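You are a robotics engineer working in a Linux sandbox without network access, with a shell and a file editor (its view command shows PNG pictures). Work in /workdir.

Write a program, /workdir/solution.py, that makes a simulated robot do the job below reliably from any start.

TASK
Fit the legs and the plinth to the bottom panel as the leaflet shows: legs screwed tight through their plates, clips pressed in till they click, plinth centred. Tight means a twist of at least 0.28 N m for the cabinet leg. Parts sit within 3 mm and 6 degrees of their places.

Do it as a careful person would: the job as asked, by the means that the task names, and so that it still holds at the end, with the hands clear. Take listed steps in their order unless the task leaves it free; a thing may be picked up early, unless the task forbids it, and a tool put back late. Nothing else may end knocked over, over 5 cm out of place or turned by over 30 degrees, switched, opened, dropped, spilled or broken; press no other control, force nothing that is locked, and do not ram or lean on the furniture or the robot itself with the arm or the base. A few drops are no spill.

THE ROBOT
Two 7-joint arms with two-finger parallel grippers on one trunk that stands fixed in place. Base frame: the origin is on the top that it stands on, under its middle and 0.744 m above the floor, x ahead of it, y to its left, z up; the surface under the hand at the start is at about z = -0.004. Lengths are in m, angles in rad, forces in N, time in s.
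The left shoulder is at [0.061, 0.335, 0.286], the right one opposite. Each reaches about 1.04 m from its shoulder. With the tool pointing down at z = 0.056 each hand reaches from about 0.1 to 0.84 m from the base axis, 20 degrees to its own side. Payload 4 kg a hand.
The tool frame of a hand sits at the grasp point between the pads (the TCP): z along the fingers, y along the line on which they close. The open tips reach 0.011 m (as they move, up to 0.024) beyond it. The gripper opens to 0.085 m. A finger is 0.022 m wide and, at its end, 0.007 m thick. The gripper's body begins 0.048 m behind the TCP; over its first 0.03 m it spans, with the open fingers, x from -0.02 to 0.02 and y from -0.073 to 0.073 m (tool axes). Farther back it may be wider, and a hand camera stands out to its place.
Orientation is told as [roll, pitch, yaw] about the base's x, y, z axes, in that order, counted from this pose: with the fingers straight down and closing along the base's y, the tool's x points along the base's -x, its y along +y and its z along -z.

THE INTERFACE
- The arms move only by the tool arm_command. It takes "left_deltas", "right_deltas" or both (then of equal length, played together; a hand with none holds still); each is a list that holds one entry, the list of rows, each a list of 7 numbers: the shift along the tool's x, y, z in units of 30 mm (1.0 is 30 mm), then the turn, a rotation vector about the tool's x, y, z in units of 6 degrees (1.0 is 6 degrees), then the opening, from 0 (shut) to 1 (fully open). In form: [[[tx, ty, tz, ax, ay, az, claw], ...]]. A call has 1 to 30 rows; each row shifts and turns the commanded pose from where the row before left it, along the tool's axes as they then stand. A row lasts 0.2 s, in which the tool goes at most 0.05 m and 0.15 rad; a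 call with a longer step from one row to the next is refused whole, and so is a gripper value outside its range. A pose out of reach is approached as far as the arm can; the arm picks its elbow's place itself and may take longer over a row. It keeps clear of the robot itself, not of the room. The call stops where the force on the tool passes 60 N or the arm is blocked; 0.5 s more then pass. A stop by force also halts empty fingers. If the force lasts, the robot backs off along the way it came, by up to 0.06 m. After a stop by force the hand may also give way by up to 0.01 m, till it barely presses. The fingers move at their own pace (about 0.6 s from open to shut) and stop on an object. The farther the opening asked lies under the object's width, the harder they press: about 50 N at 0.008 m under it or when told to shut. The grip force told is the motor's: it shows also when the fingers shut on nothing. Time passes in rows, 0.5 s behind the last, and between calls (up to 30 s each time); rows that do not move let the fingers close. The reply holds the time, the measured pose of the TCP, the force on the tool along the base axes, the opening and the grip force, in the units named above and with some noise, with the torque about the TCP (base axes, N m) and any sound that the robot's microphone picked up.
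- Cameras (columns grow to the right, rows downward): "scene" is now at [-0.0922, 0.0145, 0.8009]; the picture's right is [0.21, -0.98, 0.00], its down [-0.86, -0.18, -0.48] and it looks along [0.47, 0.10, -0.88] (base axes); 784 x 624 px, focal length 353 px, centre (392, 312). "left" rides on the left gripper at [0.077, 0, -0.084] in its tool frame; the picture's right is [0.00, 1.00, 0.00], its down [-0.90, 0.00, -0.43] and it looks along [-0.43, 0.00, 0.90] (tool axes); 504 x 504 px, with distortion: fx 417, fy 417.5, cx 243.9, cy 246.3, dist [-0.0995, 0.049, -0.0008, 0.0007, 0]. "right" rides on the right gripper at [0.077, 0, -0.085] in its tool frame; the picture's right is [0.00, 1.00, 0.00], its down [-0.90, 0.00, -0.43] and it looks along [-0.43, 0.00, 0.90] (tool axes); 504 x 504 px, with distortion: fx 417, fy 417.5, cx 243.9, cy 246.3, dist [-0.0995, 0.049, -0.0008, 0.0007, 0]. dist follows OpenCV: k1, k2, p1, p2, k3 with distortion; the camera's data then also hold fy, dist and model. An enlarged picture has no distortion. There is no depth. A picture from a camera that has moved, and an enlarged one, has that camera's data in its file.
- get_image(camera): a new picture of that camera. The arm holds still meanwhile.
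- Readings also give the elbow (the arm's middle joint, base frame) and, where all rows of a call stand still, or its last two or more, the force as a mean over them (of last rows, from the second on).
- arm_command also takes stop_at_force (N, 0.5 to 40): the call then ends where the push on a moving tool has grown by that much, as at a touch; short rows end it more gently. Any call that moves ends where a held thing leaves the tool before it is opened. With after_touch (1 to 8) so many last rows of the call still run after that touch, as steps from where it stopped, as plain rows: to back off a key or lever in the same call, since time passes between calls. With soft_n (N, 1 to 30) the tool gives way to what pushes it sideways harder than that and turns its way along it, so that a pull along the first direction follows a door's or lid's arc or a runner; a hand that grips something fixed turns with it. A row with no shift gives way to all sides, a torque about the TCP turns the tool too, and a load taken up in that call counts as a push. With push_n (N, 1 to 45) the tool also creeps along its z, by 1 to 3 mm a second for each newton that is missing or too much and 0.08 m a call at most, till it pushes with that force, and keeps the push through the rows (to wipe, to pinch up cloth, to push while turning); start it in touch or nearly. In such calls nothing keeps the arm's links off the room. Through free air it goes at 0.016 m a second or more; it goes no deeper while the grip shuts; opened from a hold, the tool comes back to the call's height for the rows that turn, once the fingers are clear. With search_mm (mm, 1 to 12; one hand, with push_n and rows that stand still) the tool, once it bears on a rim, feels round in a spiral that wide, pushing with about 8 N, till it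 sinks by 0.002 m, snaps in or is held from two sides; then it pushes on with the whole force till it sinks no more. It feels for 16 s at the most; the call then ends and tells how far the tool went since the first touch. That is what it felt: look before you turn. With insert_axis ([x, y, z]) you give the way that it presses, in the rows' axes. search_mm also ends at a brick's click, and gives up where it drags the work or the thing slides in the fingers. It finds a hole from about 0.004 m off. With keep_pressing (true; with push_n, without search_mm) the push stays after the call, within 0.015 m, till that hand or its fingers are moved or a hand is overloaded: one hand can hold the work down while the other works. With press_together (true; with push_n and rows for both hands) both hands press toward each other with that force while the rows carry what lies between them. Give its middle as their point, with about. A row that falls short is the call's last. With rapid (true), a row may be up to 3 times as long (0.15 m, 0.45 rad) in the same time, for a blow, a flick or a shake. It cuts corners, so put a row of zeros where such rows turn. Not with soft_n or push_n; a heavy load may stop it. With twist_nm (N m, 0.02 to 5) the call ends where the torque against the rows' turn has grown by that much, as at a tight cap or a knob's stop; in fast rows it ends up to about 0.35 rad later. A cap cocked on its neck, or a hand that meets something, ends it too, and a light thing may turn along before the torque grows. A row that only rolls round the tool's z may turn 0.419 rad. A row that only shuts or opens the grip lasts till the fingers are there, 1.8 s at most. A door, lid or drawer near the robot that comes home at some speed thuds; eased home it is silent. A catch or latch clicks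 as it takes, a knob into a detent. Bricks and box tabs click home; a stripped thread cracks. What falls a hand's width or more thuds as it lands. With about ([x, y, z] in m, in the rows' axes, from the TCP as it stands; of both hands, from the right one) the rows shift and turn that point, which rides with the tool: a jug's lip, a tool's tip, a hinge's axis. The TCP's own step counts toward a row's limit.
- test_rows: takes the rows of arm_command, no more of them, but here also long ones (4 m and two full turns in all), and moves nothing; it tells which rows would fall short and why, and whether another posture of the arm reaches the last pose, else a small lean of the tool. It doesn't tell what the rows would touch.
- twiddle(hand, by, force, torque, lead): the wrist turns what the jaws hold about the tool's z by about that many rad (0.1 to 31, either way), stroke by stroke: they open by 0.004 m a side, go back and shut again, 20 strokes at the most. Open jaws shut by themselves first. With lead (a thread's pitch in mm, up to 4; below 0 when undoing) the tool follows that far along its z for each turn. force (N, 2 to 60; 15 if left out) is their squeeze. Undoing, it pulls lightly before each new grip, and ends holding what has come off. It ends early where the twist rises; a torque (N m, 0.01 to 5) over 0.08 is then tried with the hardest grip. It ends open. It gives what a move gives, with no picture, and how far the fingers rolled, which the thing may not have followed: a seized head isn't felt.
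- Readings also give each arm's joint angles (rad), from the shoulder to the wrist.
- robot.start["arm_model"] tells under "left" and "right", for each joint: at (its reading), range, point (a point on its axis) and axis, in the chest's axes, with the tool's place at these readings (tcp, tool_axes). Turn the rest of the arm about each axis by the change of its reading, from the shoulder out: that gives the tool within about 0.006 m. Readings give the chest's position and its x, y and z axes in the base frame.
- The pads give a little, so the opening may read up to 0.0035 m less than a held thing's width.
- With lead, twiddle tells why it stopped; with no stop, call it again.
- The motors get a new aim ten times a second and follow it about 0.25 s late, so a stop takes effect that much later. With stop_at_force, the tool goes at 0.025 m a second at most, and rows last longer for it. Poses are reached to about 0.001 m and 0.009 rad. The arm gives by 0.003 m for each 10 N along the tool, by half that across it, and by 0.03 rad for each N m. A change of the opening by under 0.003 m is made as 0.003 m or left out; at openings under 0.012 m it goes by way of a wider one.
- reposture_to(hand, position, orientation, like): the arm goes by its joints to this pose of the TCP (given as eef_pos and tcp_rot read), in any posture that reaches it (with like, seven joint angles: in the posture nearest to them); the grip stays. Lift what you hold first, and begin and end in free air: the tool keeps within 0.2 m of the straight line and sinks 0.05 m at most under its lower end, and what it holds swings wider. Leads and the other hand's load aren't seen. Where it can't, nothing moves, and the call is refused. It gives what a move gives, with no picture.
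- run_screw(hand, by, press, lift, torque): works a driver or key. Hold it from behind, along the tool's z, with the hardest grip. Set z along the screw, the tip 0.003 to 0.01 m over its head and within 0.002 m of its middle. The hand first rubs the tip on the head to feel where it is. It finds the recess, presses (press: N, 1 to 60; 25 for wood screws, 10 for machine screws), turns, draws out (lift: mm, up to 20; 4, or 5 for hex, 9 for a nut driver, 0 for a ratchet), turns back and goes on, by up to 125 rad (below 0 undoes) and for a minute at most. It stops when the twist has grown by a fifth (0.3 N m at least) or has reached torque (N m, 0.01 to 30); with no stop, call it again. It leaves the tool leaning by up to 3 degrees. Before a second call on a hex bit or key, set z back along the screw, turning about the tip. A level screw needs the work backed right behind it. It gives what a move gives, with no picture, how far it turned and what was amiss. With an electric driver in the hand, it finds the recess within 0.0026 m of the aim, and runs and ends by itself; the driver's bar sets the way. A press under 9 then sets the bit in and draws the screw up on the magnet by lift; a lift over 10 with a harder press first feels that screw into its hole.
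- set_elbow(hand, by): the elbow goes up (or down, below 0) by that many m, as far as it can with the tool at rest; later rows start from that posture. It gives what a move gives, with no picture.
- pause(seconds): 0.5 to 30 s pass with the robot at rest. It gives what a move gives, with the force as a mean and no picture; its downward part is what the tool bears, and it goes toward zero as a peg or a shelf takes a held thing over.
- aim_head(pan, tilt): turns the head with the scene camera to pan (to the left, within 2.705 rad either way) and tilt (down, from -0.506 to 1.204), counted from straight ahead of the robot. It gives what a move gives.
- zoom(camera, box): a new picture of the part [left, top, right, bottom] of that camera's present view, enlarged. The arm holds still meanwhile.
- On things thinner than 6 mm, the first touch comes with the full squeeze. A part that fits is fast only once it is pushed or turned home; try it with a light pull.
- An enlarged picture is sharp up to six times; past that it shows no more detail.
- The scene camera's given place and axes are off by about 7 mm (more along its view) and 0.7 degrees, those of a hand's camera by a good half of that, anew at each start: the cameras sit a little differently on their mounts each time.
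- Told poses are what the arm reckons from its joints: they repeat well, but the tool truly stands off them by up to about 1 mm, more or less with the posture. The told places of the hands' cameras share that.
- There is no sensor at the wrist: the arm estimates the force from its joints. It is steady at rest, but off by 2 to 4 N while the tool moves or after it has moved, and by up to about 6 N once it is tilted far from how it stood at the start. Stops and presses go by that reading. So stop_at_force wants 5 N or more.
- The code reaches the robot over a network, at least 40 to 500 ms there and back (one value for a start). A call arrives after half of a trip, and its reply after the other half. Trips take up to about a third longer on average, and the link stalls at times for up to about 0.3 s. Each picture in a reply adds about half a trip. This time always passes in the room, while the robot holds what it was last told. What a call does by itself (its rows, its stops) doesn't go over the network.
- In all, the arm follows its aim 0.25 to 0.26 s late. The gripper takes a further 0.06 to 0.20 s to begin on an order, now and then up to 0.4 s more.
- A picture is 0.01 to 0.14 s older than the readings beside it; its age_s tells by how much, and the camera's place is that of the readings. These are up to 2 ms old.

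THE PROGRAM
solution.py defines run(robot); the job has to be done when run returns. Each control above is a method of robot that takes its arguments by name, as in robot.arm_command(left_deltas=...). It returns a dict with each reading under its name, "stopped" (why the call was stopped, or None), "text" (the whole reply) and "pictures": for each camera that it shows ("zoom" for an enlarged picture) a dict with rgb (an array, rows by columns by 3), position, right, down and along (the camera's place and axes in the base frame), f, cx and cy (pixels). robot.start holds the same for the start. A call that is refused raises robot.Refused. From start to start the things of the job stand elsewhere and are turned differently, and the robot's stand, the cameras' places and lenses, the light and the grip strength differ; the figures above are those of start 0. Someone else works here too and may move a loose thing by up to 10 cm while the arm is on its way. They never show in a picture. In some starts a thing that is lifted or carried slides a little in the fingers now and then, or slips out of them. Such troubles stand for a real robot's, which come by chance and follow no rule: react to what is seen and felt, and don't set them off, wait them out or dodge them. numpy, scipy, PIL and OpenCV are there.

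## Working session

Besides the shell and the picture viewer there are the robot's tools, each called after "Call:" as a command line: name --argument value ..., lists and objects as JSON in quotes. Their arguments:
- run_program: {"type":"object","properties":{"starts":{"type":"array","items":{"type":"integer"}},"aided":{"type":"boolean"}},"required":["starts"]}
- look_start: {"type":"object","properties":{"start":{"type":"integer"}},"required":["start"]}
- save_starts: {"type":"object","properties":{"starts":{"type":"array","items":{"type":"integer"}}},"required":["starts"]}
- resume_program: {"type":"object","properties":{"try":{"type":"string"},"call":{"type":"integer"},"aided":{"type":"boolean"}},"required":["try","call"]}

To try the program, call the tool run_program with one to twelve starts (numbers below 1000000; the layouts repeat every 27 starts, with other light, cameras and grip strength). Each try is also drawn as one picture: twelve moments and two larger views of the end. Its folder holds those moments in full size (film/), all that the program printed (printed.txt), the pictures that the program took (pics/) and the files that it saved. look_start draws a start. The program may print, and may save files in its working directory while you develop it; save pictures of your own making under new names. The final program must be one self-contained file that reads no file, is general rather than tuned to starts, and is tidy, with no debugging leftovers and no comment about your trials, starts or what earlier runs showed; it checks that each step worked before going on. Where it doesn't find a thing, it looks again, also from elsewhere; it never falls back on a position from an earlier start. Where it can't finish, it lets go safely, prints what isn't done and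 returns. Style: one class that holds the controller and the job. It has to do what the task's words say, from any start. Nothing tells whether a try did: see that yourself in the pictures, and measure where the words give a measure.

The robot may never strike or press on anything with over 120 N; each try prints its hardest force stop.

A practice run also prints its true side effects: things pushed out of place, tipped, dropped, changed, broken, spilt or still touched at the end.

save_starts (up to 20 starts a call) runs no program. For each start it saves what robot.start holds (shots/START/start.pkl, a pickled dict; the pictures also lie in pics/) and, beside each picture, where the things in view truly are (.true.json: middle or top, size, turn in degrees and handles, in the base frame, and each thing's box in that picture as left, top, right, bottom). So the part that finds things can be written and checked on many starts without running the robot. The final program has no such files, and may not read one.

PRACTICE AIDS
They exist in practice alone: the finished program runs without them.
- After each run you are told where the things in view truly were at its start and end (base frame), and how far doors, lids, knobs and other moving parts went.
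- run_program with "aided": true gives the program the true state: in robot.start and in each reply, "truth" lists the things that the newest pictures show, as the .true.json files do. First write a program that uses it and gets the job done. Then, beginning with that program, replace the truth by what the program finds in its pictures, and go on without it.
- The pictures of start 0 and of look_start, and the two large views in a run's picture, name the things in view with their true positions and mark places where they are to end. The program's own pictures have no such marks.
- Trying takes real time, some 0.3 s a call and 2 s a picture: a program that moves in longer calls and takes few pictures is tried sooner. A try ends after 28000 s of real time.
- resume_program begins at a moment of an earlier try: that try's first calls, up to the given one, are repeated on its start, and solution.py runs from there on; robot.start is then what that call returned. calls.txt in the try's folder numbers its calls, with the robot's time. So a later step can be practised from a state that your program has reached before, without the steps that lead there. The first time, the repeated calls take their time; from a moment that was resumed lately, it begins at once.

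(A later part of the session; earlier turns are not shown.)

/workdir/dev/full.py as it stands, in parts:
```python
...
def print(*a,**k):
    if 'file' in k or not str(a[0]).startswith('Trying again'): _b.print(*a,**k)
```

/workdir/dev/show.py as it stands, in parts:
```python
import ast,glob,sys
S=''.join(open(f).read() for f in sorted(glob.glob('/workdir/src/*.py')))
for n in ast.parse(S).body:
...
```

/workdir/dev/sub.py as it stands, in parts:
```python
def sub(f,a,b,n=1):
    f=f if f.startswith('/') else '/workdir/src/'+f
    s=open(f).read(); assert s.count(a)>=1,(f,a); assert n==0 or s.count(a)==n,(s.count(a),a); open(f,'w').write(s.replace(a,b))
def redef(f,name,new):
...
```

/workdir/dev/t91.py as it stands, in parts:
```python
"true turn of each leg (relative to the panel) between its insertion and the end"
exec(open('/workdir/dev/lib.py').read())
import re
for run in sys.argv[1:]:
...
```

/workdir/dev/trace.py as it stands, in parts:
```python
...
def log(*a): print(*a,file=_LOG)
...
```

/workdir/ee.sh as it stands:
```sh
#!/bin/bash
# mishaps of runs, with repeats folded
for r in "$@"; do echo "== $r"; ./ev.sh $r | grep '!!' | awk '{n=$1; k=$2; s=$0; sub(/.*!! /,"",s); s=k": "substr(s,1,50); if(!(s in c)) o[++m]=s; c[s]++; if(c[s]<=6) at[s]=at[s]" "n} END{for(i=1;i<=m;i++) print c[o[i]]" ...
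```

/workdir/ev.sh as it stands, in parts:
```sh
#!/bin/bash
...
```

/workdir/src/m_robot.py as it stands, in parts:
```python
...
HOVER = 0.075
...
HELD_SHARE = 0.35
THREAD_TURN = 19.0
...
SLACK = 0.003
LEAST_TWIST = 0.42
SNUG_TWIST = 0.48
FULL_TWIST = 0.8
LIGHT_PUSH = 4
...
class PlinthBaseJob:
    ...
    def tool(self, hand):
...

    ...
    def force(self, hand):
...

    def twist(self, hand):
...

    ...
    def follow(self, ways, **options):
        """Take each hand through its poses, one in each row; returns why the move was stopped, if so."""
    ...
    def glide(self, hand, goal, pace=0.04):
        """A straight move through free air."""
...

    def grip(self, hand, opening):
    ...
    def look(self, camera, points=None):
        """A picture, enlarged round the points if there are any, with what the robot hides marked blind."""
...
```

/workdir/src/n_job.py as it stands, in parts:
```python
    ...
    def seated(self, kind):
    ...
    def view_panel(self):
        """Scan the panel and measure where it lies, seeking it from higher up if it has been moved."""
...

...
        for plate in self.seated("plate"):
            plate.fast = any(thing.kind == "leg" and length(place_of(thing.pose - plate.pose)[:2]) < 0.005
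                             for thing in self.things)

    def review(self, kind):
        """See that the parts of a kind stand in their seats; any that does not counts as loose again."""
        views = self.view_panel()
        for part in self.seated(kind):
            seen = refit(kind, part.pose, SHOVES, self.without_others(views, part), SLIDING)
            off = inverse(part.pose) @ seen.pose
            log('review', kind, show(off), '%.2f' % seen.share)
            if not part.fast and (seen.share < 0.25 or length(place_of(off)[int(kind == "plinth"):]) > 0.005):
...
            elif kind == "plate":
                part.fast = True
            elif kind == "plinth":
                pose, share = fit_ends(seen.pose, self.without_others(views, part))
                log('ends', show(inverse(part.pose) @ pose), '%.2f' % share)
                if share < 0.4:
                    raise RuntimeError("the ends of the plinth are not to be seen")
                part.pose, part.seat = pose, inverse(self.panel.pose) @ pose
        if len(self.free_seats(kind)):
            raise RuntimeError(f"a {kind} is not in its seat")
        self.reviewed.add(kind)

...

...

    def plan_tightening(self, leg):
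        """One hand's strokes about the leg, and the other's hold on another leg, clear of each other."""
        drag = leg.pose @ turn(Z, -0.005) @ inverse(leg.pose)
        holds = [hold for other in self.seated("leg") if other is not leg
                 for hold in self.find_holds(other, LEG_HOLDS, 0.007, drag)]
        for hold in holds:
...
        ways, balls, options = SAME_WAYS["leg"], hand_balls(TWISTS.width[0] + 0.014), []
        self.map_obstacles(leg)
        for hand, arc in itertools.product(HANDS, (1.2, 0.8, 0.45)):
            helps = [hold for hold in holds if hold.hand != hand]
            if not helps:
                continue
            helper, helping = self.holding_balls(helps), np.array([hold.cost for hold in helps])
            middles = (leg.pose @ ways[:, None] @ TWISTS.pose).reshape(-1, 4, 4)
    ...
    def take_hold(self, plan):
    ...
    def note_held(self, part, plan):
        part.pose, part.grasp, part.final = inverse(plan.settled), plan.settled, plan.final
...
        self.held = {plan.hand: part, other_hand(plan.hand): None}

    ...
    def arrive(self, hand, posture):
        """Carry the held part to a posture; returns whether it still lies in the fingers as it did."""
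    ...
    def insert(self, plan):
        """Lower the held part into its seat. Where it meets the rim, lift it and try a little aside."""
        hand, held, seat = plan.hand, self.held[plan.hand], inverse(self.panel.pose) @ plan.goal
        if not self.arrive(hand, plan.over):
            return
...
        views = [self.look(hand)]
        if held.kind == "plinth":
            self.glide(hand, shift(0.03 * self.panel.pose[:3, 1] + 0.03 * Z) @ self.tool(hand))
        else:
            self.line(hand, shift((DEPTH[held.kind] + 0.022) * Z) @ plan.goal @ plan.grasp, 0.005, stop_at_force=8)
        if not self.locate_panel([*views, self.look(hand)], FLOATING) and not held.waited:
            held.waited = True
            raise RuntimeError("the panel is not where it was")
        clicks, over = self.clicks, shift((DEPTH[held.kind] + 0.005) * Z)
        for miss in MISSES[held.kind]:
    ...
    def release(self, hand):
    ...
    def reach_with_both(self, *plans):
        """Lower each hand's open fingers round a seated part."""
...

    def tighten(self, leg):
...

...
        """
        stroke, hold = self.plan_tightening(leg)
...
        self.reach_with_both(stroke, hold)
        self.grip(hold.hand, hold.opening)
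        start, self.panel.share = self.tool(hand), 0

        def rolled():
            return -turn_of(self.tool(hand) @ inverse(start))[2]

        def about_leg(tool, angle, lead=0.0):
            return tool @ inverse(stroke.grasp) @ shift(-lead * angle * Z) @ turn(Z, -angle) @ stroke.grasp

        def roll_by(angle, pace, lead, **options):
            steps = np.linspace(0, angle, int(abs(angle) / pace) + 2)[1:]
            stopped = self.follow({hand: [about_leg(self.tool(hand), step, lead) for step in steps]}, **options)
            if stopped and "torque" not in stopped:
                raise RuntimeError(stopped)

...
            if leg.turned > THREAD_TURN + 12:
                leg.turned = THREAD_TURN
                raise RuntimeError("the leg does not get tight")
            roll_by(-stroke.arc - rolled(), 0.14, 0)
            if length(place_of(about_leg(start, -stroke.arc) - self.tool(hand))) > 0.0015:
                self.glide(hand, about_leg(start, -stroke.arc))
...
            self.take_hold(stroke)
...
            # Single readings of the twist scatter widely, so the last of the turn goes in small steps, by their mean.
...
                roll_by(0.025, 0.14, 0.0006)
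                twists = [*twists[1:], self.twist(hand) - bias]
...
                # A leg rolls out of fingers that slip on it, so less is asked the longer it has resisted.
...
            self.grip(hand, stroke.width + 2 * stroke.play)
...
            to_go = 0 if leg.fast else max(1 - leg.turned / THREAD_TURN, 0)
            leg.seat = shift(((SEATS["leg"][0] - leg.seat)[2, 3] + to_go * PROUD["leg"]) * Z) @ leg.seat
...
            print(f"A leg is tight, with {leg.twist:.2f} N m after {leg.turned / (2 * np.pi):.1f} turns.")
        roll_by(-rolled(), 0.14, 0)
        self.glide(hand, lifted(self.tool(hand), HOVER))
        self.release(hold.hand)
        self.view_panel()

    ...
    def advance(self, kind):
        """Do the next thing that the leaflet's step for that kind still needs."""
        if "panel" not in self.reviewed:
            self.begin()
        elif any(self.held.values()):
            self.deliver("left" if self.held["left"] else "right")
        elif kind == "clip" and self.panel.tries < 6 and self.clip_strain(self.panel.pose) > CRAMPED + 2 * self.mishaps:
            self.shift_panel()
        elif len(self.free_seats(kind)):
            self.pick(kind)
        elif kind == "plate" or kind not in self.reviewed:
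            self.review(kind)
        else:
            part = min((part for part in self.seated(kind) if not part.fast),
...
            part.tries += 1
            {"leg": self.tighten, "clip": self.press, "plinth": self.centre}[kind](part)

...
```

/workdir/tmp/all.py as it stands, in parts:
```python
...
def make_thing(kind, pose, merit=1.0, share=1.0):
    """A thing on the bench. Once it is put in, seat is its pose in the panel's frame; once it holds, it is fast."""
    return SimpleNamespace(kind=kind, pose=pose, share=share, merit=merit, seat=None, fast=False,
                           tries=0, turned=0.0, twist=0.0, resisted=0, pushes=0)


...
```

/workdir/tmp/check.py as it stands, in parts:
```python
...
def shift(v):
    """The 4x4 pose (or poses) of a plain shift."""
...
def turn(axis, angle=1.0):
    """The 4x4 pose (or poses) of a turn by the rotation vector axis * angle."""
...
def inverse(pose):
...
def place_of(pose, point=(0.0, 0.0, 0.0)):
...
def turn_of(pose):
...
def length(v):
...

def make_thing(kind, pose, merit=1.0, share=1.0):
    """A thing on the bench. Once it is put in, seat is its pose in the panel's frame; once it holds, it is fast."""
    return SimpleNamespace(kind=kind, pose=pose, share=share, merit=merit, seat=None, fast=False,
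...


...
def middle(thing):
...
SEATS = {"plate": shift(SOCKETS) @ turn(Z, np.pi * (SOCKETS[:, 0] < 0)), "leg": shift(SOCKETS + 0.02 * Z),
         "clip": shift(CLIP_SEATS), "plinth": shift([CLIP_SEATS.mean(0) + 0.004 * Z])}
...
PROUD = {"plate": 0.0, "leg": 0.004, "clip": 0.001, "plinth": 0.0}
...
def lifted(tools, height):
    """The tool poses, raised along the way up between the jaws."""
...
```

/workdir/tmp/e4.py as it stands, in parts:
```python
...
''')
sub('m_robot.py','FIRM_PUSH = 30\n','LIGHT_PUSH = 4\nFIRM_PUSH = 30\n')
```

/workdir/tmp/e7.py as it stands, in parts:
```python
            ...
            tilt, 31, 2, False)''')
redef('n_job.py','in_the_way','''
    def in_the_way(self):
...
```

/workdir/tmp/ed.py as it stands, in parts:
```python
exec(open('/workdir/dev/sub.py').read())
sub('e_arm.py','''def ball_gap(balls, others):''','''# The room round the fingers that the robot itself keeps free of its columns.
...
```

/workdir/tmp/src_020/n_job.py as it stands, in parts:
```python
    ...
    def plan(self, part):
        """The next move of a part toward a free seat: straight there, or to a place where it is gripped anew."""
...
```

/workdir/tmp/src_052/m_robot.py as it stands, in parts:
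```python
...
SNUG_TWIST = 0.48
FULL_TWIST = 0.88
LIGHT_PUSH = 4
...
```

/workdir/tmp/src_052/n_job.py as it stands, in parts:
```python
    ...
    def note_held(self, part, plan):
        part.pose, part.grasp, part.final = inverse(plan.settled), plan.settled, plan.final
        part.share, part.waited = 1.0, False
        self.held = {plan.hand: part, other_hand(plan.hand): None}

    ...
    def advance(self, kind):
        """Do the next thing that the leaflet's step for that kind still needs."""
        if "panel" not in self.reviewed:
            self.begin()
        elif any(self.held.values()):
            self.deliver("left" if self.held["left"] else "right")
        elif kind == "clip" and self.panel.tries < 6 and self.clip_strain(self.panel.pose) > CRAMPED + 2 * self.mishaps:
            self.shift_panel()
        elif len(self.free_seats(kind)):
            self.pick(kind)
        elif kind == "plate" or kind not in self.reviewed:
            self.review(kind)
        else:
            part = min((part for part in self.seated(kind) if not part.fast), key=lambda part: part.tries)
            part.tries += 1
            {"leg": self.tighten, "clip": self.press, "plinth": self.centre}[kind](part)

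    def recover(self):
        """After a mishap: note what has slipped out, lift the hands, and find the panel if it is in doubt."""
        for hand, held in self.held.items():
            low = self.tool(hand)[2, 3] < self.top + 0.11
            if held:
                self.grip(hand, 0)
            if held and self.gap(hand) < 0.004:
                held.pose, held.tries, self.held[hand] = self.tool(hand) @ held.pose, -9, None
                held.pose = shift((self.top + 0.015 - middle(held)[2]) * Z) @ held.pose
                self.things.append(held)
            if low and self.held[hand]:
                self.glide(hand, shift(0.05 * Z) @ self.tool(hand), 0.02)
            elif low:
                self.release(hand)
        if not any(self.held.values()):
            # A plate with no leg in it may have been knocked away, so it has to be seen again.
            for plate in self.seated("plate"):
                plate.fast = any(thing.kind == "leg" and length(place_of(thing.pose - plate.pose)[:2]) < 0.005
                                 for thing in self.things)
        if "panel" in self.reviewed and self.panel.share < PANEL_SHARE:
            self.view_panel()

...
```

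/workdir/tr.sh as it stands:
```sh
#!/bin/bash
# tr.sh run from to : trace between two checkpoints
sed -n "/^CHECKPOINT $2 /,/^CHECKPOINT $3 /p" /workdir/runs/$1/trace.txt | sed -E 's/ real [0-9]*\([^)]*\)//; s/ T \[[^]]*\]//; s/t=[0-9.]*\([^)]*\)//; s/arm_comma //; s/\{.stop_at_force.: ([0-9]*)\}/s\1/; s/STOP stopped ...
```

```bash
cd /workdir && diff -rq src tmp/src_052; grep -n "def make_thing" src/*.py; cat > dev/e60.py <<'EOF'
exec(open('/workdir/dev/sub.py').read())
import glob
f=[x for x in glob.glob('/workdir/src/*.py') if 'def make_thing' in open(x).read()][0]
sub(f,"tries=0, turned=0.0, twist=0.0, resisted=0, pushes=0)","tries=0, turned=0.0, twist=0.0, resisted=0, pushes=0, unseated=False)")
sub('m_robot.py',"FULL_TWIST = 0.88","FULL_TWIST = 0.8")
sub('m_robot.py',"THREAD_TURN = 19.0\n","THREAD_TURN = 19.0\nCAUGHT_TURN = 7.0\n")
redef('n_job.py','tighten','''
    def tighten(self, leg):
        """Screw the leg in, stroke by stroke, while the other hand keeps the panel from turning by another leg.

        That one would be levered out if its thread has not caught, so the first leg stops short of tight at first.
        """
        stroke, hold = self.plan_tightening(leg)
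        hand, last_stroke = stroke.hand, THREAD_TURN - 1.5 - 2 * stroke.arc
        self.reach_with_both(stroke, hold)
        self.grip(hold.hand, hold.opening)
        start, self.panel.share = self.tool(hand), 0

        def rolled():
            return -turn_of(self.tool(hand) @ inverse(start))[2]

        def about_leg(tool, angle, lead=0.0):
            return tool @ inverse(stroke.grasp) @ shift(-lead * angle * Z) @ turn(Z, -angle) @ stroke.grasp

        def roll_by(angle, pace, lead, **options):
            steps = np.linspace(0, angle, int(abs(angle) / pace) + 2)[1:]
            stopped = self.follow({hand: [about_leg(self.tool(hand), step, lead) for step in steps]}, **options)
            if stopped and "torque" not in stopped:
                raise RuntimeError(stopped)

        while not leg.fast and (hold.part.turned > CAUGHT_TURN or leg.turned < last_stroke):
            if leg.turned > THREAD_TURN + 12:
                leg.turned = THREAD_TURN
                raise RuntimeError("the leg does not get tight")
            roll_by(-stroke.arc - rolled(), 0.14, 0)
            if length(place_of(about_leg(start, -stroke.arc) - self.tool(hand))) > 0.0015:
                self.glide(hand, about_leg(start, -stroke.arc))
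            before, bias, twists, stiff = rolled(), self.twist(hand), [0] * 5, False
            self.take_hold(stroke)
            roll_by(2 * stroke.arc, 0.14 if leg.turned < last_stroke else 0.05, 0.0006, twist_nm=SNUG_TWIST)
            # Single readings of the twist scatter widely, so the last of the turn goes in small steps, by their mean.
            while rolled() < stroke.arc - 0.03 and not stiff:
                roll_by(0.025, 0.14, 0.0006)
                twists = [*twists[1:], self.twist(hand) - bias]
                leg.resisted += np.mean(twists) > 0.3 and leg.turned > last_stroke
                # A leg rolls out of fingers that slip on it, so less is asked the longer it has resisted.
                stiff = np.mean(twists) > max(FULL_TWIST - 0.015 * leg.resisted, LEAST_TWIST)
            leg.turned, loaded = leg.turned + rolled() - before, self.twist(hand)
            log('stroke', leg.turned, '%.2f %.2f' % (np.mean(twists), leg.resisted), np.round(twists, 2), bias, (place_of(self.tool(hand)) - place_of(start)) * 1e3, self.force(hand), self.force(hold.hand))
            self.grip(hand, stroke.width + 2 * stroke.play)
            # The reading also drifts; its fall as the fingers open does not, and is the twist that the leg bore.
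            leg.twist = max(leg.twist * (leg.resisted > 0), loaded - self.twist(hand))
            leg.fast = stiff and leg.twist > np.interp(leg.turned - THREAD_TURN, (-1, 0, 1), (0.9, 0.6, 0.35))
            to_go = 0 if leg.fast else max(1 - leg.turned / THREAD_TURN, 0)
            leg.seat = shift(((SEATS["leg"][0] - leg.seat)[2, 3] + to_go * PROUD["leg"]) * Z) @ leg.seat
        if leg.fast:
            print(f"A leg is tight, with {leg.twist:.2f} N m after {leg.turned / (2 * np.pi):.1f} turns.")
        roll_by(-rolled(), 0.14, 0)
        self.glide(hand, lifted(self.tool(hand), HOVER))
        self.release(hold.hand)
        self.view_panel()
''')
sub('n_job.py',"hold.cost += 1 / length(middle(hold.part) - middle(leg))","hold.cost += 1 / length(middle(hold.part) - middle(leg)) + 6 * leg.tries * (hold.part.turned < CAUGHT_TURN)")
sub('n_job.py','''    def plan_tightening(self, leg):''','''    def leverage(self, part):
        """How far from the part the farthest leg stands by which the panel can be held."""
        return max(length(middle(part) - middle(leg)) * (leg.turned > CAUGHT_TURN) for leg in self.seated("leg"))

    def plan_tightening(self, leg):''')
sub('n_job.py',"""            part = min((part for part in self.seated(kind) if not part.fast), key=lambda part: part.tries)
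""","""            part = min((part for part in self.seated(kind) if not part.fast),
                       key=lambda part: part.tries - self.leverage(part))
""")
sub('n_job.py',"""> 0.005):
                part.seat = None
""","""> 0.005):
                part.seat, part.unseated = None, True
""")
sub('n_job.py','''    def review(self, kind):''','''    def doubt_plates(self):
        """A plate with no leg in it may have been knocked away, so it has to be seen again."""
        for plate in self.seated("plate"):
            plate.fast = any(thing.kind == "leg" and length(place_of(thing.pose - plate.pose)[:2]) < 0.005
                             for thing in self.things)

    def review(self, kind):''')
sub('n_job.py','''            # A plate with no leg in it may have been knocked away, so it has to be seen again.
            for plate in self.seated("plate"):
                plate.fast = any(thing.kind == "leg" and length(place_of(thing.pose - plate.pose)[:2]) < 0.005
                                 for thing in self.things)
''','''            self.doubt_plates()
''')
sub('n_job.py','''        if not self.arrive(hand, plan.over):
            return
        views = [self.look(hand)]
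''','''        if not self.arrive(hand, plan.over):
            return
        if held.kind == "leg" and held.unseated:
            # A leg that has fallen out may have taken its plate along.
            held.unseated = False
            self.doubt_plates()
            return self.review("plate")
        views = [self.look(hand)]
''')
sub('n_job.py',"        part.share, part.waited = 1.0, False\n","        part.share, part.waited, part.turned, part.resisted = 1.0, False, 0.0, 0\n")
EOF
python3 dev/e60.py && ./final.sh tmp/check.py && ./build.sh dev/trace.py dev/full.py && grep -n "def smooth_costs" -A22 src/*.py | cut -d- -f3-
```

```text
src/f_find.py:26:def make_thing(kind, pose, merit=1.0, share=1.0):
unused: ['run', '__init__']
unused local smooth_costs {'result'}
2452 lines; longer than 120: 0 max 120
src/d_room.py:82:def smooth_costs(costs, image):
    """Semi-global matching: each pixel's costs, plus those of the cheapest ways to it along its row and column."""
    total = np.zeros_like(costs)
    for order, step in itertools.product(((0, 1, 2), (1, 0, 2)), (1, -1)):
        lines, sums, shades = (array.transpose(order)[::step] for array in (costs, total, image))
        jumps = (30 + 330 * np.exp(-length(np.diff(shades, axis=0)) / 0.05)).astype(np.int16)[..., None]
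        way = lines[0].copy()
        for line, result, jump in zip(lines[1:], sums[1:], jumps):
            way -= way.min(1, keepdims=True)
            near = cv2.erode(way, np.ones((1, 3), np.uint8))
            way = line + np.minimum(np.minimum(way, near + 14), jump)
            result += way
    return total


def stereo_heights(views, levels):
    """For each pixel of the first view, at half size: the level where the views agree best, and if that is sure."""
    def warp(view, height):
        lens = np.array([[view.f, 0, view.centre[0] - 0.5], [0, view.f, view.centre[1] - 0.5], [0, 0, 2]])
        return lens @ (inverse(view.pose) @ shift(height * Z))[:3, [0, 1, 3]]

    def features(view):
        small = scaled(cv2.GaussianBlur(view.colour, (0, 0), 1.0), 0.5)
```

Call:
run_program --starts '[161,162,166,151,138,188]' --aided true

```text
start 161: the program ran to its end; ended at 1936 s after 944 calls; force stops 0; side effects: none; picture: runs/061_start161/film.png
truly, at the start (base frame, m): bottom panel middle [0.29, 0.15, 0.006], turned 97.0 degrees; leg plate middle [0.547, 0.282, 0.012], turned -142.0 degrees; leg plate middle [0.038, 0.557, 0.012], turned -19.0 degrees; leg plate middle [0.479, 0.494, 0.012], turned 75.0 degrees; leg plate middle [0.507, 0.374, 0.012], turned -14.0 degrees; plinth board middle [0.429, 0.205, 0.042], turned -81.0 degrees; cabinet leg middle [0.116, -0.191, 0.015], turned -87.0 degrees; cabinet leg middle [0.39, -0.27, 0.015], turned 116.0 degrees; cabinet leg middle [0.491, -0.124, 0.015], turned -3.0 degrees; cabinet leg middle [0.29, -0.291, 0.015], turned 30.0 degrees; plinth clip middle [0.411, 0.399, 0.008], turned -67.0 degrees; leaflet middle [0.629, -0.077, 0.131], turned -81.0 degrees; leg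 holder middle [0.342, -0.143, 0.018], turned -81.0 degrees; plinth rest middle [0.429, 0.205, 0.011], turned -81.0 degrees; plate holder middle [0.265, 0.452, 0.005], turned -81.0 degrees; bush plate middle [0.392, -0.464, 0.004], turned -81.0 degrees
truly, at the end (base frame, m): bottom panel middle [0.292, 0.147, 0.006], turned 92.0 degrees; leg plate middle [0.246, 0.023, 0.02], turned -88.0 degrees; leg plate middle [0.239, 0.267, 0.02], turned 91.0 degrees; leg plate middle [0.339, 0.27, 0.02], turned 92.0 degrees; leg plate middle [0.346, 0.026, 0.02], turned -89.0 degrees; plinth board middle [0.381, 0.15, 0.056], turned -88.0 degrees; cabinet leg middle [0.24, 0.257, 0.05], turned 20.0 degrees; cabinet leg middle [0.34, 0.26, 0.05], turned -165.0 degrees; cabinet leg middle [0.245, 0.033, 0.05], turned 166.0 degrees; cabinet leg middle [0.345, 0.036, 0.05], turned 7.0 degrees; plinth clip middle [0.379, 0.199, 0.023], turned -89.0 degrees; plinth clip middle [0.382, 0.099, 0.023], turned -88.0 degrees; plinth rest middle [0.429, 0.205, 0.011], turned -81.0 degrees; leg holder middle [0.342, -0.143, 0.018], turned -81.0 degrees; plate holder middle [0.265, 0.452, 0.005], turned -81.0 degrees; leaflet middle [0.629, -0.077, 0.131], turned -81.0 degrees
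A leg is tight, with 0.81 N m after 3.1 turns.
A leg is tight, with 0.97 N m after 3.1 turns.
A leg is tight, with 1.18 N m after 3.1 turns.
A leg is tight, with 1.19 N m after 3.1 turns.
All parts are fitted: 2 clicks were heard, and the plinth is 0.6 mm off centre.
EVAL  plate xy1.3 z0 leg xy2.1 z0 clip xy1.3 z1 plinth xy1.1 z0

start 162: the program ran to its end; ended at 2196 s after 1025 calls; force stops 0; side effects: none; picture: runs/061_start162/film.png
truly, at the start (base frame, m): bottom panel middle [0.432, 0.187, 0.004], turned -145.0 degrees; leg plate middle [0.628, 0.608, 0.01], turned 54.0 degrees; leg plate middle [0.432, 0.398, 0.01], turned 165.0 degrees; leg plate middle [0.891, 0.21, 0.01], turned -58.0 degrees; leg plate middle [0.564, 0.49, 0.01], turned 159.0 degrees; plinth board middle [0.577, 0.083, 0.04], turned -144.0 degrees; cabinet leg middle [0.316, -0.058, 0.013], turned -162.0 degrees; cabinet leg middle [0.096, -0.121, 0.013], turned -8.0 degrees; cabinet leg middle [0.01, 0.131, 0.013], turned -178.0 degrees; cabinet leg middle [0.17, 0.265, 0.013], turned 136.0 degrees; plinth clip middle [0.731, 0.118, 0.006], turned -7.0 degrees; plinth clip middle [0.55, 0.341, 0.009], turned -69.0 degrees; leaflet middle [0.381, -0.213, 0.129], turned -145.0 degrees; plinth rest middle [0.577, 0.083, 0.009], turned -144.0 degrees; plate holder middle [0.687, 0.346, 0.003], turned -145.0 degrees; leg holder middle [0.186, 0.015, 0.016], turned -145.0 degrees
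truly, at the end (base frame, m): bottom panel middle [0.44, 0.187, 0.004], turned -147.0 degrees; leg plate middle [0.515, 0.295, 0.018], turned 33.0 degrees; leg plate middle [0.569, 0.21, 0.018], turned 33.0 degrees; leg plate middle [0.31, 0.162, 0.018], turned -146.0 degrees; leg plate middle [0.365, 0.078, 0.018], turned -148.0 degrees; plinth board middle [0.392, 0.261, 0.054], turned -147.0 degrees; cabinet leg middle [0.507, 0.29, 0.048], turned 135.0 degrees; cabinet leg middle [0.373, 0.084, 0.048], turned -87.0 degrees; cabinet leg middle [0.319, 0.167, 0.048], turned -95.0 degrees; cabinet leg middle [0.561, 0.206, 0.048], turned 140.0 degrees; plinth clip middle [0.434, 0.288, 0.021], turned 33.0 degrees; plinth clip middle [0.35, 0.233, 0.021], turned 33.0 degrees; plinth rest middle [0.577, 0.083, 0.009], turned -144.0 degrees; plate holder middle [0.687, 0.346, 0.003], turned -145.0 degrees; leg holder middle [0.186, 0.015, 0.016], turned -145.0 degrees
A leg is tight, with 1.13 N m after 3.1 turns.
A leg is tight, with 0.80 N m after 3.0 turns.
A leg is tight, with 0.89 N m after 3.0 turns.
A leg is tight, with 0.90 N m after 3.0 turns.
All parts are fitted: 2 clicks were heard, and the plinth is 0.3 mm off centre.
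EVAL  plate xy1.2 z0 leg xy0.9 z0 clip xy0.6 z1 plinth xy0.2 z0

start 166: the program ran to its end; ended at 1776 s after 934 calls; force stops 0; side effects: none; picture: runs/061_start166/film.png
truly, at the start (base frame, m): bottom panel middle [0.317, 0.309, 0.008], turned -90.0 degrees; leg plate middle [0.652, 0.375, 0.014], turned -8.0 degrees; leg plate middle [0.632, 0.607, 0.014], turned -137.0 degrees; leg plate middle [0.161, 0.581, 0.014], turned 159.0 degrees; leg plate middle [0.279, 0.758, 0.014], turned 176.0 degrees; plinth board middle [0.482, 0.328, 0.044], turned -96.0 degrees; cabinet leg middle [0.389, 0.119, 0.022], turned -11.0 degrees; cabinet leg middle [0.457, 0.046, 0.017], turned -117.0 degrees; cabinet leg middle [0.086, 0.166, 0.017], turned 153.0 degrees; cabinet leg middle [0.159, 0.053, 0.017], turned -27.0 degrees; plinth clip middle [0.167, 0.461, 0.009], turned 85.0 degrees; plinth clip middle [0.374, 0.733, 0.009], turned 172.0 degrees; leg holder middle [0.326, 0.001, 0.02], turned -93.0 degrees; leaflet middle [0.626, 0.018, 0.132], turned -93.0 degrees; plate holder middle [0.368, 0.6, 0.007], turned -93.0 degrees; plinth rest middle [0.482, 0.328, 0.013], turned -96.0 degrees
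truly, at the end (base frame, m): bottom panel middle [0.315, 0.301, 0.008], turned -95.0 degrees; leg plate middle [0.354, 0.175, 0.022], turned -94.0 degrees; leg plate middle [0.254, 0.183, 0.022], turned -94.0 degrees; leg plate middle [0.375, 0.417, 0.022], turned 85.0 degrees; leg plate middle [0.275, 0.426, 0.022], turned 84.0 degrees; plinth board middle [0.227, 0.308, 0.058], turned -95.0 degrees; cabinet leg middle [0.374, 0.408, 0.052], turned -3.0 degrees; cabinet leg middle [0.255, 0.193, 0.052], turned -79.0 degrees; cabinet leg middle [0.355, 0.185, 0.052], turned -104.0 degrees; cabinet leg middle [0.274, 0.416, 0.052], turned -107.0 degrees; plinth clip middle [0.231, 0.358, 0.024], turned -94.0 degrees; plinth clip middle [0.223, 0.258, 0.024], turned 86.0 degrees; plinth rest middle [0.481, 0.328, 0.013], turned -96.0 degrees; leg holder middle [0.326, 0.001, 0.02], turned -93.0 degrees; plate holder middle [0.368, 0.6, 0.007], turned -93.0 degrees
A leg is tight, with 0.97 N m after 3.0 turns.
A leg is tight, with 1.03 N m after 3.1 turns.
A leg is tight, with 0.70 N m after 3.0 turns.
A leg is tight, with 0.97 N m after 3.1 turns.
All parts are fitted: 2 clicks were heard, and the plinth is 0.1 mm off centre.
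EVAL  plate xy1.5 z0 leg xy1.3 z0 clip xy0.9 z0 plinth xy0.7 z0

start 151: the program ran to its end; ended at 1500 s after 832 calls; force stops 0; side effects: none; picture: runs/061_start151/film.png
truly, at the start (base frame, m): bottom panel middle [0.293, -0.108, 0.007], turned -107.0 degrees; leg plate middle [0.512, 0.185, 0.013], turned -92.0 degrees; leg plate middle [0.25, 0.145, 0.013], turned -115.0 degrees; leg plate middle [0.388, 0.357, 0.013], turned -168.0 degrees; leg plate middle [0.376, 0.138, 0.019], turned -101.0 degrees; plinth board middle [0.445, -0.228, 0.043], turned -111.0 degrees; cabinet leg middle [0.317, -0.602, 0.016], turned -5.0 degrees; cabinet leg middle [0.036, -0.494, 0.016], turned 98.0 degrees; cabinet leg middle [0.367, -0.45, 0.016], turned 43.0 degrees; cabinet leg middle [0.281, -0.328, 0.016], turned 121.0 degrees; plinth clip middle [0.186, 0.212, 0.008], turned -6.0 degrees; plinth clip middle [0.256, 0.299, 0.008], turned 33.0 degrees; leaflet middle [0.554, -0.442, 0.131], turned -101.0 degrees; leg holder middle [0.239, -0.4, 0.074], turned 78.0 degrees; plinth rest middle [0.445, -0.228, 0.012], turned -111.0 degrees; plate holder middle [0.383, 0.172, 0.006], turned -101.0 degrees
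truly, at the end (base frame, m): bottom panel middle [0.292, -0.106, 0.007], turned -115.0 degrees; leg plate middle [0.286, -0.238, 0.021], turned -115.0 degrees; leg plate middle [0.388, -0.016, 0.021], turned 65.0 degrees; leg plate middle [0.196, -0.196, 0.021], turned -115.0 degrees; leg plate middle [0.297, 0.026, 0.021], turned 65.0 degrees; plinth board middle [0.212, -0.069, 0.057], turned 65.0 degrees; cabinet leg middle [0.293, 0.017, 0.051], turned 26.0 degrees; cabinet leg middle [0.29, -0.229, 0.051], turned 79.0 degrees; cabinet leg middle [0.384, -0.025, 0.051], turned 94.0 degrees; cabinet leg middle [0.199, -0.187, 0.051], turned 138.0 degrees; plinth clip middle [0.191, -0.115, 0.023], turned 65.0 degrees; plinth clip middle [0.233, -0.024, 0.023], turned 66.0 degrees; plinth rest middle [0.445, -0.228, 0.012], turned -111.0 degrees; leg holder middle [0.239, -0.4, 0.074], turned 78.0 degrees; plate holder middle [0.383, 0.171, 0.006], turned -101.0 degrees
A leg is tight, with 0.70 N m after 3.1 turns.
A leg is tight, with 0.79 N m after 3.1 turns.
A leg is tight, with 0.79 N m after 3.1 turns.
A leg is tight, with 0.87 N m after 3.1 turns.
All parts are fitted: 2 clicks were heard, and the plinth is 0.2 mm off centre.
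EVAL  plate xy1.3 z0 leg xy1.1 z0 clip xy0.9 z0 plinth xy0.3 z0

start 138: the program ran to its end; ended at 1572 s after 975 calls; force stops 0; side effects: none; picture: runs/061_start138/film.png
truly, at the start (base frame, m): bottom panel middle [0.32, 0.004, 0.002], turned -88.0 degrees; leg plate middle [0.563, 0.269, 0.008], turned 96.0 degrees; leg plate middle [0.549, 0.053, 0.008], turned -51.0 degrees; leg plate middle [0.472, 0.466, 0.008], turned 80.0 degrees; plinth board middle [0.455, 0.051, 0.038], turned -87.0 degrees; cabinet leg middle [0.178, -0.299, 0.011], turned 34.0 degrees; cabinet leg middle [0.312, -0.477, 0.011], turned -92.0 degrees; cabinet leg middle [0.421, -0.243, 0.011], turned -53.0 degrees; cabinet leg middle [0.473, -0.383, 0.011], turned 4.0 degrees; plinth clip middle [0.163, 0.219, 0.003], turned -121.0 degrees; plinth clip middle [0.066, 0.067, 0.003], turned 100.0 degrees; leaflet middle [0.612, -0.258, 0.126], turned -88.0 degrees; plinth rest middle [0.455, 0.051, 0.007], turned -87.0 degrees; leg holder middle [0.318, -0.286, 0.014], turned -98.0 degrees; plate holder middle [0.309, 0.302, 0.001], turned -88.0 degrees
truly, at the end (base frame, m): bottom panel middle [0.308, 0.0, 0.002], turned -96.0 degrees; leg plate middle [0.37, 0.116, 0.016], turned 84.0 degrees; leg plate middle [0.345, -0.127, 0.016], turned -96.0 degrees; leg plate middle [0.271, 0.126, 0.016], turned 84.0 degrees; leg plate middle [0.245, -0.116, 0.016], turned -96.0 degrees; plinth board middle [0.22, 0.008, 0.052], turned -96.0 degrees; cabinet leg middle [0.346, -0.117, 0.046], turned 29.0 degrees; cabinet leg middle [0.246, -0.106, 0.046], turned 0.0 degrees; cabinet leg middle [0.27, 0.116, 0.046], turned -119.0 degrees; cabinet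 leg middle [0.369, 0.106, 0.046], turned -145.0 degrees; plinth clip middle [0.215, -0.041, 0.018], turned 84.0 degrees; plinth clip middle [0.226, 0.059, 0.018], turned 84.0 degrees; plinth rest middle [0.455, 0.051, 0.007], turned -87.0 degrees; plate holder middle [0.309, 0.302, 0.001], turned -88.0 degrees; leg holder middle [0.318, -0.286, 0.014], turned -98.0 degrees
A leg is tight, with 0.63 N m after 3.1 turns.
A leg is tight, with 0.47 N m after 3.2 turns.
A leg is tight, with 0.48 N m after 3.1 turns.
A leg is tight, with 0.64 N m after 3.1 turns.
All parts are fitted: 2 clicks were heard, and the plinth is 0.0 mm off centre.
EVAL  plate xy0.9 z0 leg xy0.6 z0 clip xy0.5 z0 plinth xy1.3 z0

start 188: the program ran to its end; ended at 1873 s after 1027 calls; force stops 0; side effects: none; picture: runs/061_start188/film.png
truly, at the start (base frame, m): bottom panel middle [0.29, 0.15, 0.006], turned 97.0 degrees; leg plate middle [0.547, 0.283, 0.012], turned -142.0 degrees; leg plate middle [0.038, 0.557, 0.012], turned -19.0 degrees; leg plate middle [0.479, 0.494, 0.012], turned 75.0 degrees; leg plate middle [0.507, 0.374, 0.012], turned -14.0 degrees; plinth board middle [0.429, 0.205, 0.042], turned -81.0 degrees; cabinet leg middle [0.12, -0.196, 0.015], turned -94.0 degrees; cabinet leg middle [0.404, -0.285, 0.015], turned -128.0 degrees; cabinet leg middle [0.48, -0.116, 0.015], turned -46.0 degrees; cabinet leg middle [0.29, -0.312, 0.015], turned -87.0 degrees; plinth clip middle [0.416, 0.4, 0.008], turned -71.0 degrees; leg holder middle [0.342, -0.143, 0.018], turned -81.0 degrees; leaflet middle [0.629, -0.077, 0.131], turned -81.0 degrees; plinth rest middle [0.429, 0.205, 0.011], turned -81.0 degrees; plate holder middle [0.265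, 0.452, 0.005], turned -81.0 degrees
truly, at the end (base frame, m): bottom panel middle [0.247, 0.139, 0.006], turned 96.0 degrees; leg plate middle [0.311, 0.024, 0.02], turned -84.0 degrees; leg plate middle [0.184, 0.254, 0.02], turned 96.0 degrees; leg plate middle [0.283, 0.266, 0.02], turned 96.0 degrees; leg plate middle [0.211, 0.013, 0.02], turned -83.0 degrees; plinth board middle [0.335, 0.15, 0.056], turned -84.0 degrees; cabinet leg middle [0.21, 0.022, 0.05], turned -21.0 degrees; cabinet leg middle [0.31, 0.034, 0.05], turned 151.0 degrees; cabinet leg middle [0.285, 0.256, 0.05], turned -47.0 degrees; cabinet leg middle [0.185, 0.245, 0.05], turned -70.0 degrees; plinth clip middle [0.34, 0.1, 0.023], turned -84.0 degrees; plinth clip middle [0.329, 0.199, 0.023], turned 96.0 degrees; plinth rest middle [0.429, 0.205, 0.011], turned -81.0 degrees; leg holder middle [0.342, -0.143, 0.018], turned -81.0 degrees; plate holder middle [0.265, 0.452, 0.005], turned -81.0 degrees; leaflet middle [0.629, -0.077, 0.131], turned -81.0 degrees
A leg is tight, with 1.08 N m after 3.1 turns.
A leg is tight, with 0.71 N m after 3.0 turns.
A leg is tight, with 0.90 N m after 3.1 turns.
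A leg is tight, with 1.31 N m after 3.1 turns.
All parts are fitted: 2 clicks were heard, and the plinth is 0.6 mm off centre.
EVAL  plate xy1.7 z0 leg xy1.9 z0 clip xy1.5 z1 plinth xy1.9 z0
```

```bash
cd /workdir; rm -rf tmp/src_061; cp -r src tmp/src_061; for s in 161 162 166 151 138 188; do ./ee.sh 061_start$s; done 2>&1 | cut -c1-200; OMP_NUM_THREADS=1 python3 dev/t91.py runs/061_*; ./ev.sh 061_start161 | cut -c1-200 | tail -22;  ./ev.sh 061_start188 | cut -c1-200 | tail -28
```

```text
== 061_start161
1x plate: the plate has been moved @ 67
1x leg: stopped in row 4 (left hand): the held thing left  @ 231
== 061_start162
5x leg: no clear way for the right arm @ 313 390 399 471 474
1x plinth: stopped in row 4 (right hand): the held thing left @ 964
== 061_start166
== 061_start151
== 061_start138
1x plate: the fingers did not close on the part @ 95
== 061_start188
1x clip: the clip has been moved @ 732
2x clip: the clip is not where it was @ 792 926
1x clip: a clip is not in its seat @ 891
061_start138 past 3 turns (deg): [12, 20, 13, 12] ['0.63', '0.47', '0.48', '0.64']
061_start151 past 3 turns (deg): [17, 13, 13, 13] ['0.70', '0.79', '0.79', '0.87']
061_start161 past 3 turns (deg): [25, 16, 16, 19] ['0.81', '0.97', '1.18', '1.19']
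061_start162 past 3 turns (deg): [12, 17, 15, 12] ['1.13', '0.80', '0.89', '0.90']
061_start166 past 3 turns (deg): [12, 12, 9, 13] ['0.97', '1.03', '0.70', '0.97']
061_start188 past 3 turns (deg): [14, 13, 14, 13] ['1.08', '0.71', '0.90', '1.31']
389 leg review
396 leg tighten 12.2 right 1.2
457 leg tighten 6.1 left 1.2
536 leg tighten 6.4 right 1.2
611 leg tighten 8.7 left 0.8
703 leg tighten 5.8 right 1.2
753 clip @0.403,0.394 0.75/1.23 pick l 0.6/7.7
768 clip [inf 7 None] set_down
775 clip @0.114,0.41 0.73/1.20 pick l 1.7/9.2
790 clip [inf 7 None] set_down
799 clip @0.076,0.168 0.77/1.27 pick r 2.9/3.7
815 clip insert (-0.7 8.0 -2.9)
832 clip @0.544,0.452 0.78/1.27 pick l 2.8/8.7
847 clip [inf 11 6] hand_over
861 clip insert (-0.4 0.6 5.1) (-0.1 -0.6 -0.6)
884 plinth @0.429,0.203 0.81/1.40 pick l 0.1/0.1
900 plinth insert (-1.9 -0.8 -1.9)
917 plinth review
924 plinth centre
936 plinth review
943 plinth centre
943 end EVAL  plate xy1.3 z0 leg xy2.1 z0 clip xy1.3 z1 plinth xy1.1
407 leg tighten 5.8 right 1.2
488 leg tighten 8.9 left 0.8
577 leg tighten 6.3 right 1.2
656 leg tighten 6.1 left 1.2
706 clip @0.41,0.394 0.67/1.12 pick l 1.0/7.9
721 clip [inf 7 None] set_down
725 clip [inf 6 None] set_down
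732 clip @0.115,0.41 0.72/1.15 pick l 2.2/9.5 !! the clip has been moved
747 clip @0.076,0.167 0.75/1.20 pick r 1.6/9.3
765 clip [inf 10 9] hand_over
776 clip insert (0.3 0.4 -1.6)
792 clip @0.116,0.41 0.22/0.22 !! the clip is not where it was
806 clip @0.107,0.468 0.71/1.11 pick l 2.4/14.5
820 clip [inf 13 14] hand_over
834 clip [inf 28 10] hand_over
847 clip insert
853 clip insert (0.7 0.1 4.1) (-0.3 -0.2 4.0) (1.7 -1.1 4.3) (1.0 -1.8 1.7)
891 clip review !! a clip is not in its seat
898 clip shift_panel
926 clip @0.378,0.205 0.30/0.30 !! the clip is not where it was
940 clip @0.316,0.196 0.69/1.10 pick l 3.6/9.8
955 clip [inf 13 10] hand_over
968 clip insert (1.1 -0.1 -1.6)
983 plinth @0.43,0.205 0.64/1.37 pick r 0.1/0.1
1000 plinth insert (2.0 -0.8 0.3)
1019 plinth review
1026 plinth centre
1026 end EVAL  plate xy1.7 z0 leg xy1.9 z0 clip xy1.5 z1 plinth xy1.9
```

```bash
cd /workdir && ./tr.sh 061_start188 847 898 | cut -c1-170 | grep -v '^view' | head -70; ./tr.sh 061_start188 847 898 | grep '^view' | awk '{printf "%s:%s ",$2,$4}'
```

```text
CHECKPOINT 847 clip
in hand p=(-0.6 -0.2 -0.2) r=(-0.4 0.1 -0.0) 0.83
in hand p=(-0.6 0.2 -3.1) r=(1.3 0.0 -0.0) 0.87
CHECKPOINT 853 clip
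in hand p=(-0.8 0.3 -0.3) r=(1.4 -0.0 0.1) 0.86
in hand p=(-0.1 -0.1 0.3) r=(1.1 -0.0 -0.0) 0.84
#858  l p [0.3791 0.2048 0.0766] F [-0.9 0.0 -1.2] w 0.034 42.0 s8  
panel p=(-1.0 -0.8 -0.0) r=(0.0 0.0 0.5) 0.49
#860  l p [0.3786 0.2053 0.059] F [0.1 -1.1 -0.7] w 0.034 43.0   
#861  l p [0.3797 0.2046 0.0593] F [0.1 -1.1 -1.7] w 0.034 42.1   
#862  l p [0.3797 0.2047 0.052] F [0.0 -0.9 -0.2] w 0.034 43.1 s7 STOP 
SHORT [ 0.3768 -0.1105  4.6811]
in hand p=(0.3 -0.1 -0.6) r=(1.3 0.0 -0.0) 0.84
off p=(0.7 0.1 4.1) r=(0.1 -0.3 -0.1)
#864  l p [0.3795 0.2047 0.0599] F [-0.5 -0.1 -2.1] w 0.034 42.0   
in hand p=(-0.0 0.5 0.6) r=(1.1 0.1 0.1) 0.86
#866  l p [0.3796 0.2049 0.059] F [0.3 0.0 -1.4] w 0.034 42.4   
#867  l p [0.3794 0.205 0.0597] F [0.1 -0.1 -2.4] w 0.034 42.5   
#868  l p [0.3791 0.2051 0.052] F [0.1 -1.3 -0.2] w 0.034 42.3 s7 STOP 
SHORT [-0.1838  0.1412  4.6731]
in hand p=(-0.2 -0.1 -0.6) r=(1.3 -0.0 0.0) 0.82
off p=(-0.3 -0.2 4.0) r=(0.5 -0.2 -0.3)
#870  l p [0.3793 0.2047 0.06] F [-0.4 0.0 -1.2] w 0.034 42.4   
in hand p=(-0.3 0.2 0.7) r=(1.1 -0.0 0.0) 0.88
#872  l p [0.3796 0.2037 0.0589] F [-0.6 -0.5 -1.2] w 0.034 42.1   
#873  l p [0.3797 0.2037 0.059] F [-0.7 -0.4 -0.8] w 0.034 42.1   
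#874  l p [0.3788 0.2032 0.052] F [-0.1 0.7 0.2] w 0.034 42.6 s7 STOP 
SHORT [-0.8449  0.0178  4.7848]
in hand p=(0.0 0.0 -0.4) r=(1.0 0.0 0.0) 0.78
off p=(1.7 -1.1 4.3) r=(-0.2 0.1 -0.4)
#876  l p [0.379 0.203 0.0596] F [0.4 0.3 -2.0] w 0.034 42.3   
in hand p=(-0.0 0.4 0.6) r=(1.4 -0.0 -0.0) 0.88
#878  l p [0.3812 0.2038 0.0584] F [-0.3 -1.1 -0.2] w 0.034 42.4   
#879  l p [0.3808 0.2044 0.0598] F [0.0 -0.5 -1.2] w 0.034 42.3   
#880  l p [0.3808 0.2044 0.0519] F [-0.5 -0.7 -0.9] w 0.034 42.2 s7 STOP 
SHORT [-0.1229  0.169   4.8663]
in hand p=(0.3 -2.8 -3.3) r=(-0.0 0.0 0.0) 0.78
off p=(1.0 -1.8 1.7) r=(-1.2 0.0 0.2)
#882  l p [0.381 0.2043 0.0519] F [-2.0 0.1 6.7] w 0.034 42.6   
#883  l p [0.381 0.2044 0.0519] F [-3.7 -0.5 17.7] w 0.034 42.5   
#884  l p [0.3811 0.2044 0.0519] F [-2.9 0.4 27.2] w 0.034 42.5   
#885  l p [0.3813 0.2044 0.0518] F [-3.0 2.1 31.1] w 0.034 42.8   
#886  l p [0.3813 0.2043 0.0517] F [-4.1 2.7 41.2] w 0.034 42.3   
#887  l p [0.3811 0.2044 0.0516] F [-3.1 1.1 47.6] w 0.034 42.5   
#888  l p [0.3811 0.2045 0.0464] F [-0.1 -0.5 40.3] w 0.034 42.9   
#889  l p [0.3815 0.2043 0.0464] F [-0.4 -0.8 -0.1] w 0.034 42.0 {'stop_at_force': 8.5} STOP 
#890  l p [0.3812 0.2044 0.0463] F [-0.5 -0.7 -0.9] w 0.0413 0.0   
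#891  l p [0.3807 0.205 0.121] F [0.4 -1.0 -2.0] w 0.0413 0.2   
CHECKPOINT 891 clip
#893  l p [0.2561 0.1731 0.2843] F [0.5 -0.7 -2.2] w 0.0852 0.1   
#895  l p [0.2567 0.1233 0.2823] F [-0.4 -0.4 -2.8] w 0.0852 0.0   
#897  l p [0.306 0.1737 0.2808] F [-1.1 -1.2 -0.6] w 0.0852 0.1   
panel p=(0.6 0.8 1.2) r=(-0.0 -0.0 -0.5) 0.82
panel p=(0.0 -0.0 0.0) r=(-0.0 -0.0 0.0) 0.82
review clip p=(0.3 0.4 -0.0) r=(-0.0 0.0 0.5) 0.52
review clip p=(-0.1 5.3 0.0) r=(0.0 0.0 0.1) 0.58
FAIL review a clip is not in its seat
FAIL advance a clip is not in its seat
CHECKPOINT 898 clip
202:look_at 203:look_at 204:look_at 205:look_at 206:insert 207:insert 208:look_at 209:look_at 210:look_at 211:look_at 212:look_at 213:look_at 214:look_at 215:scan 216:scan 217:scan 
```

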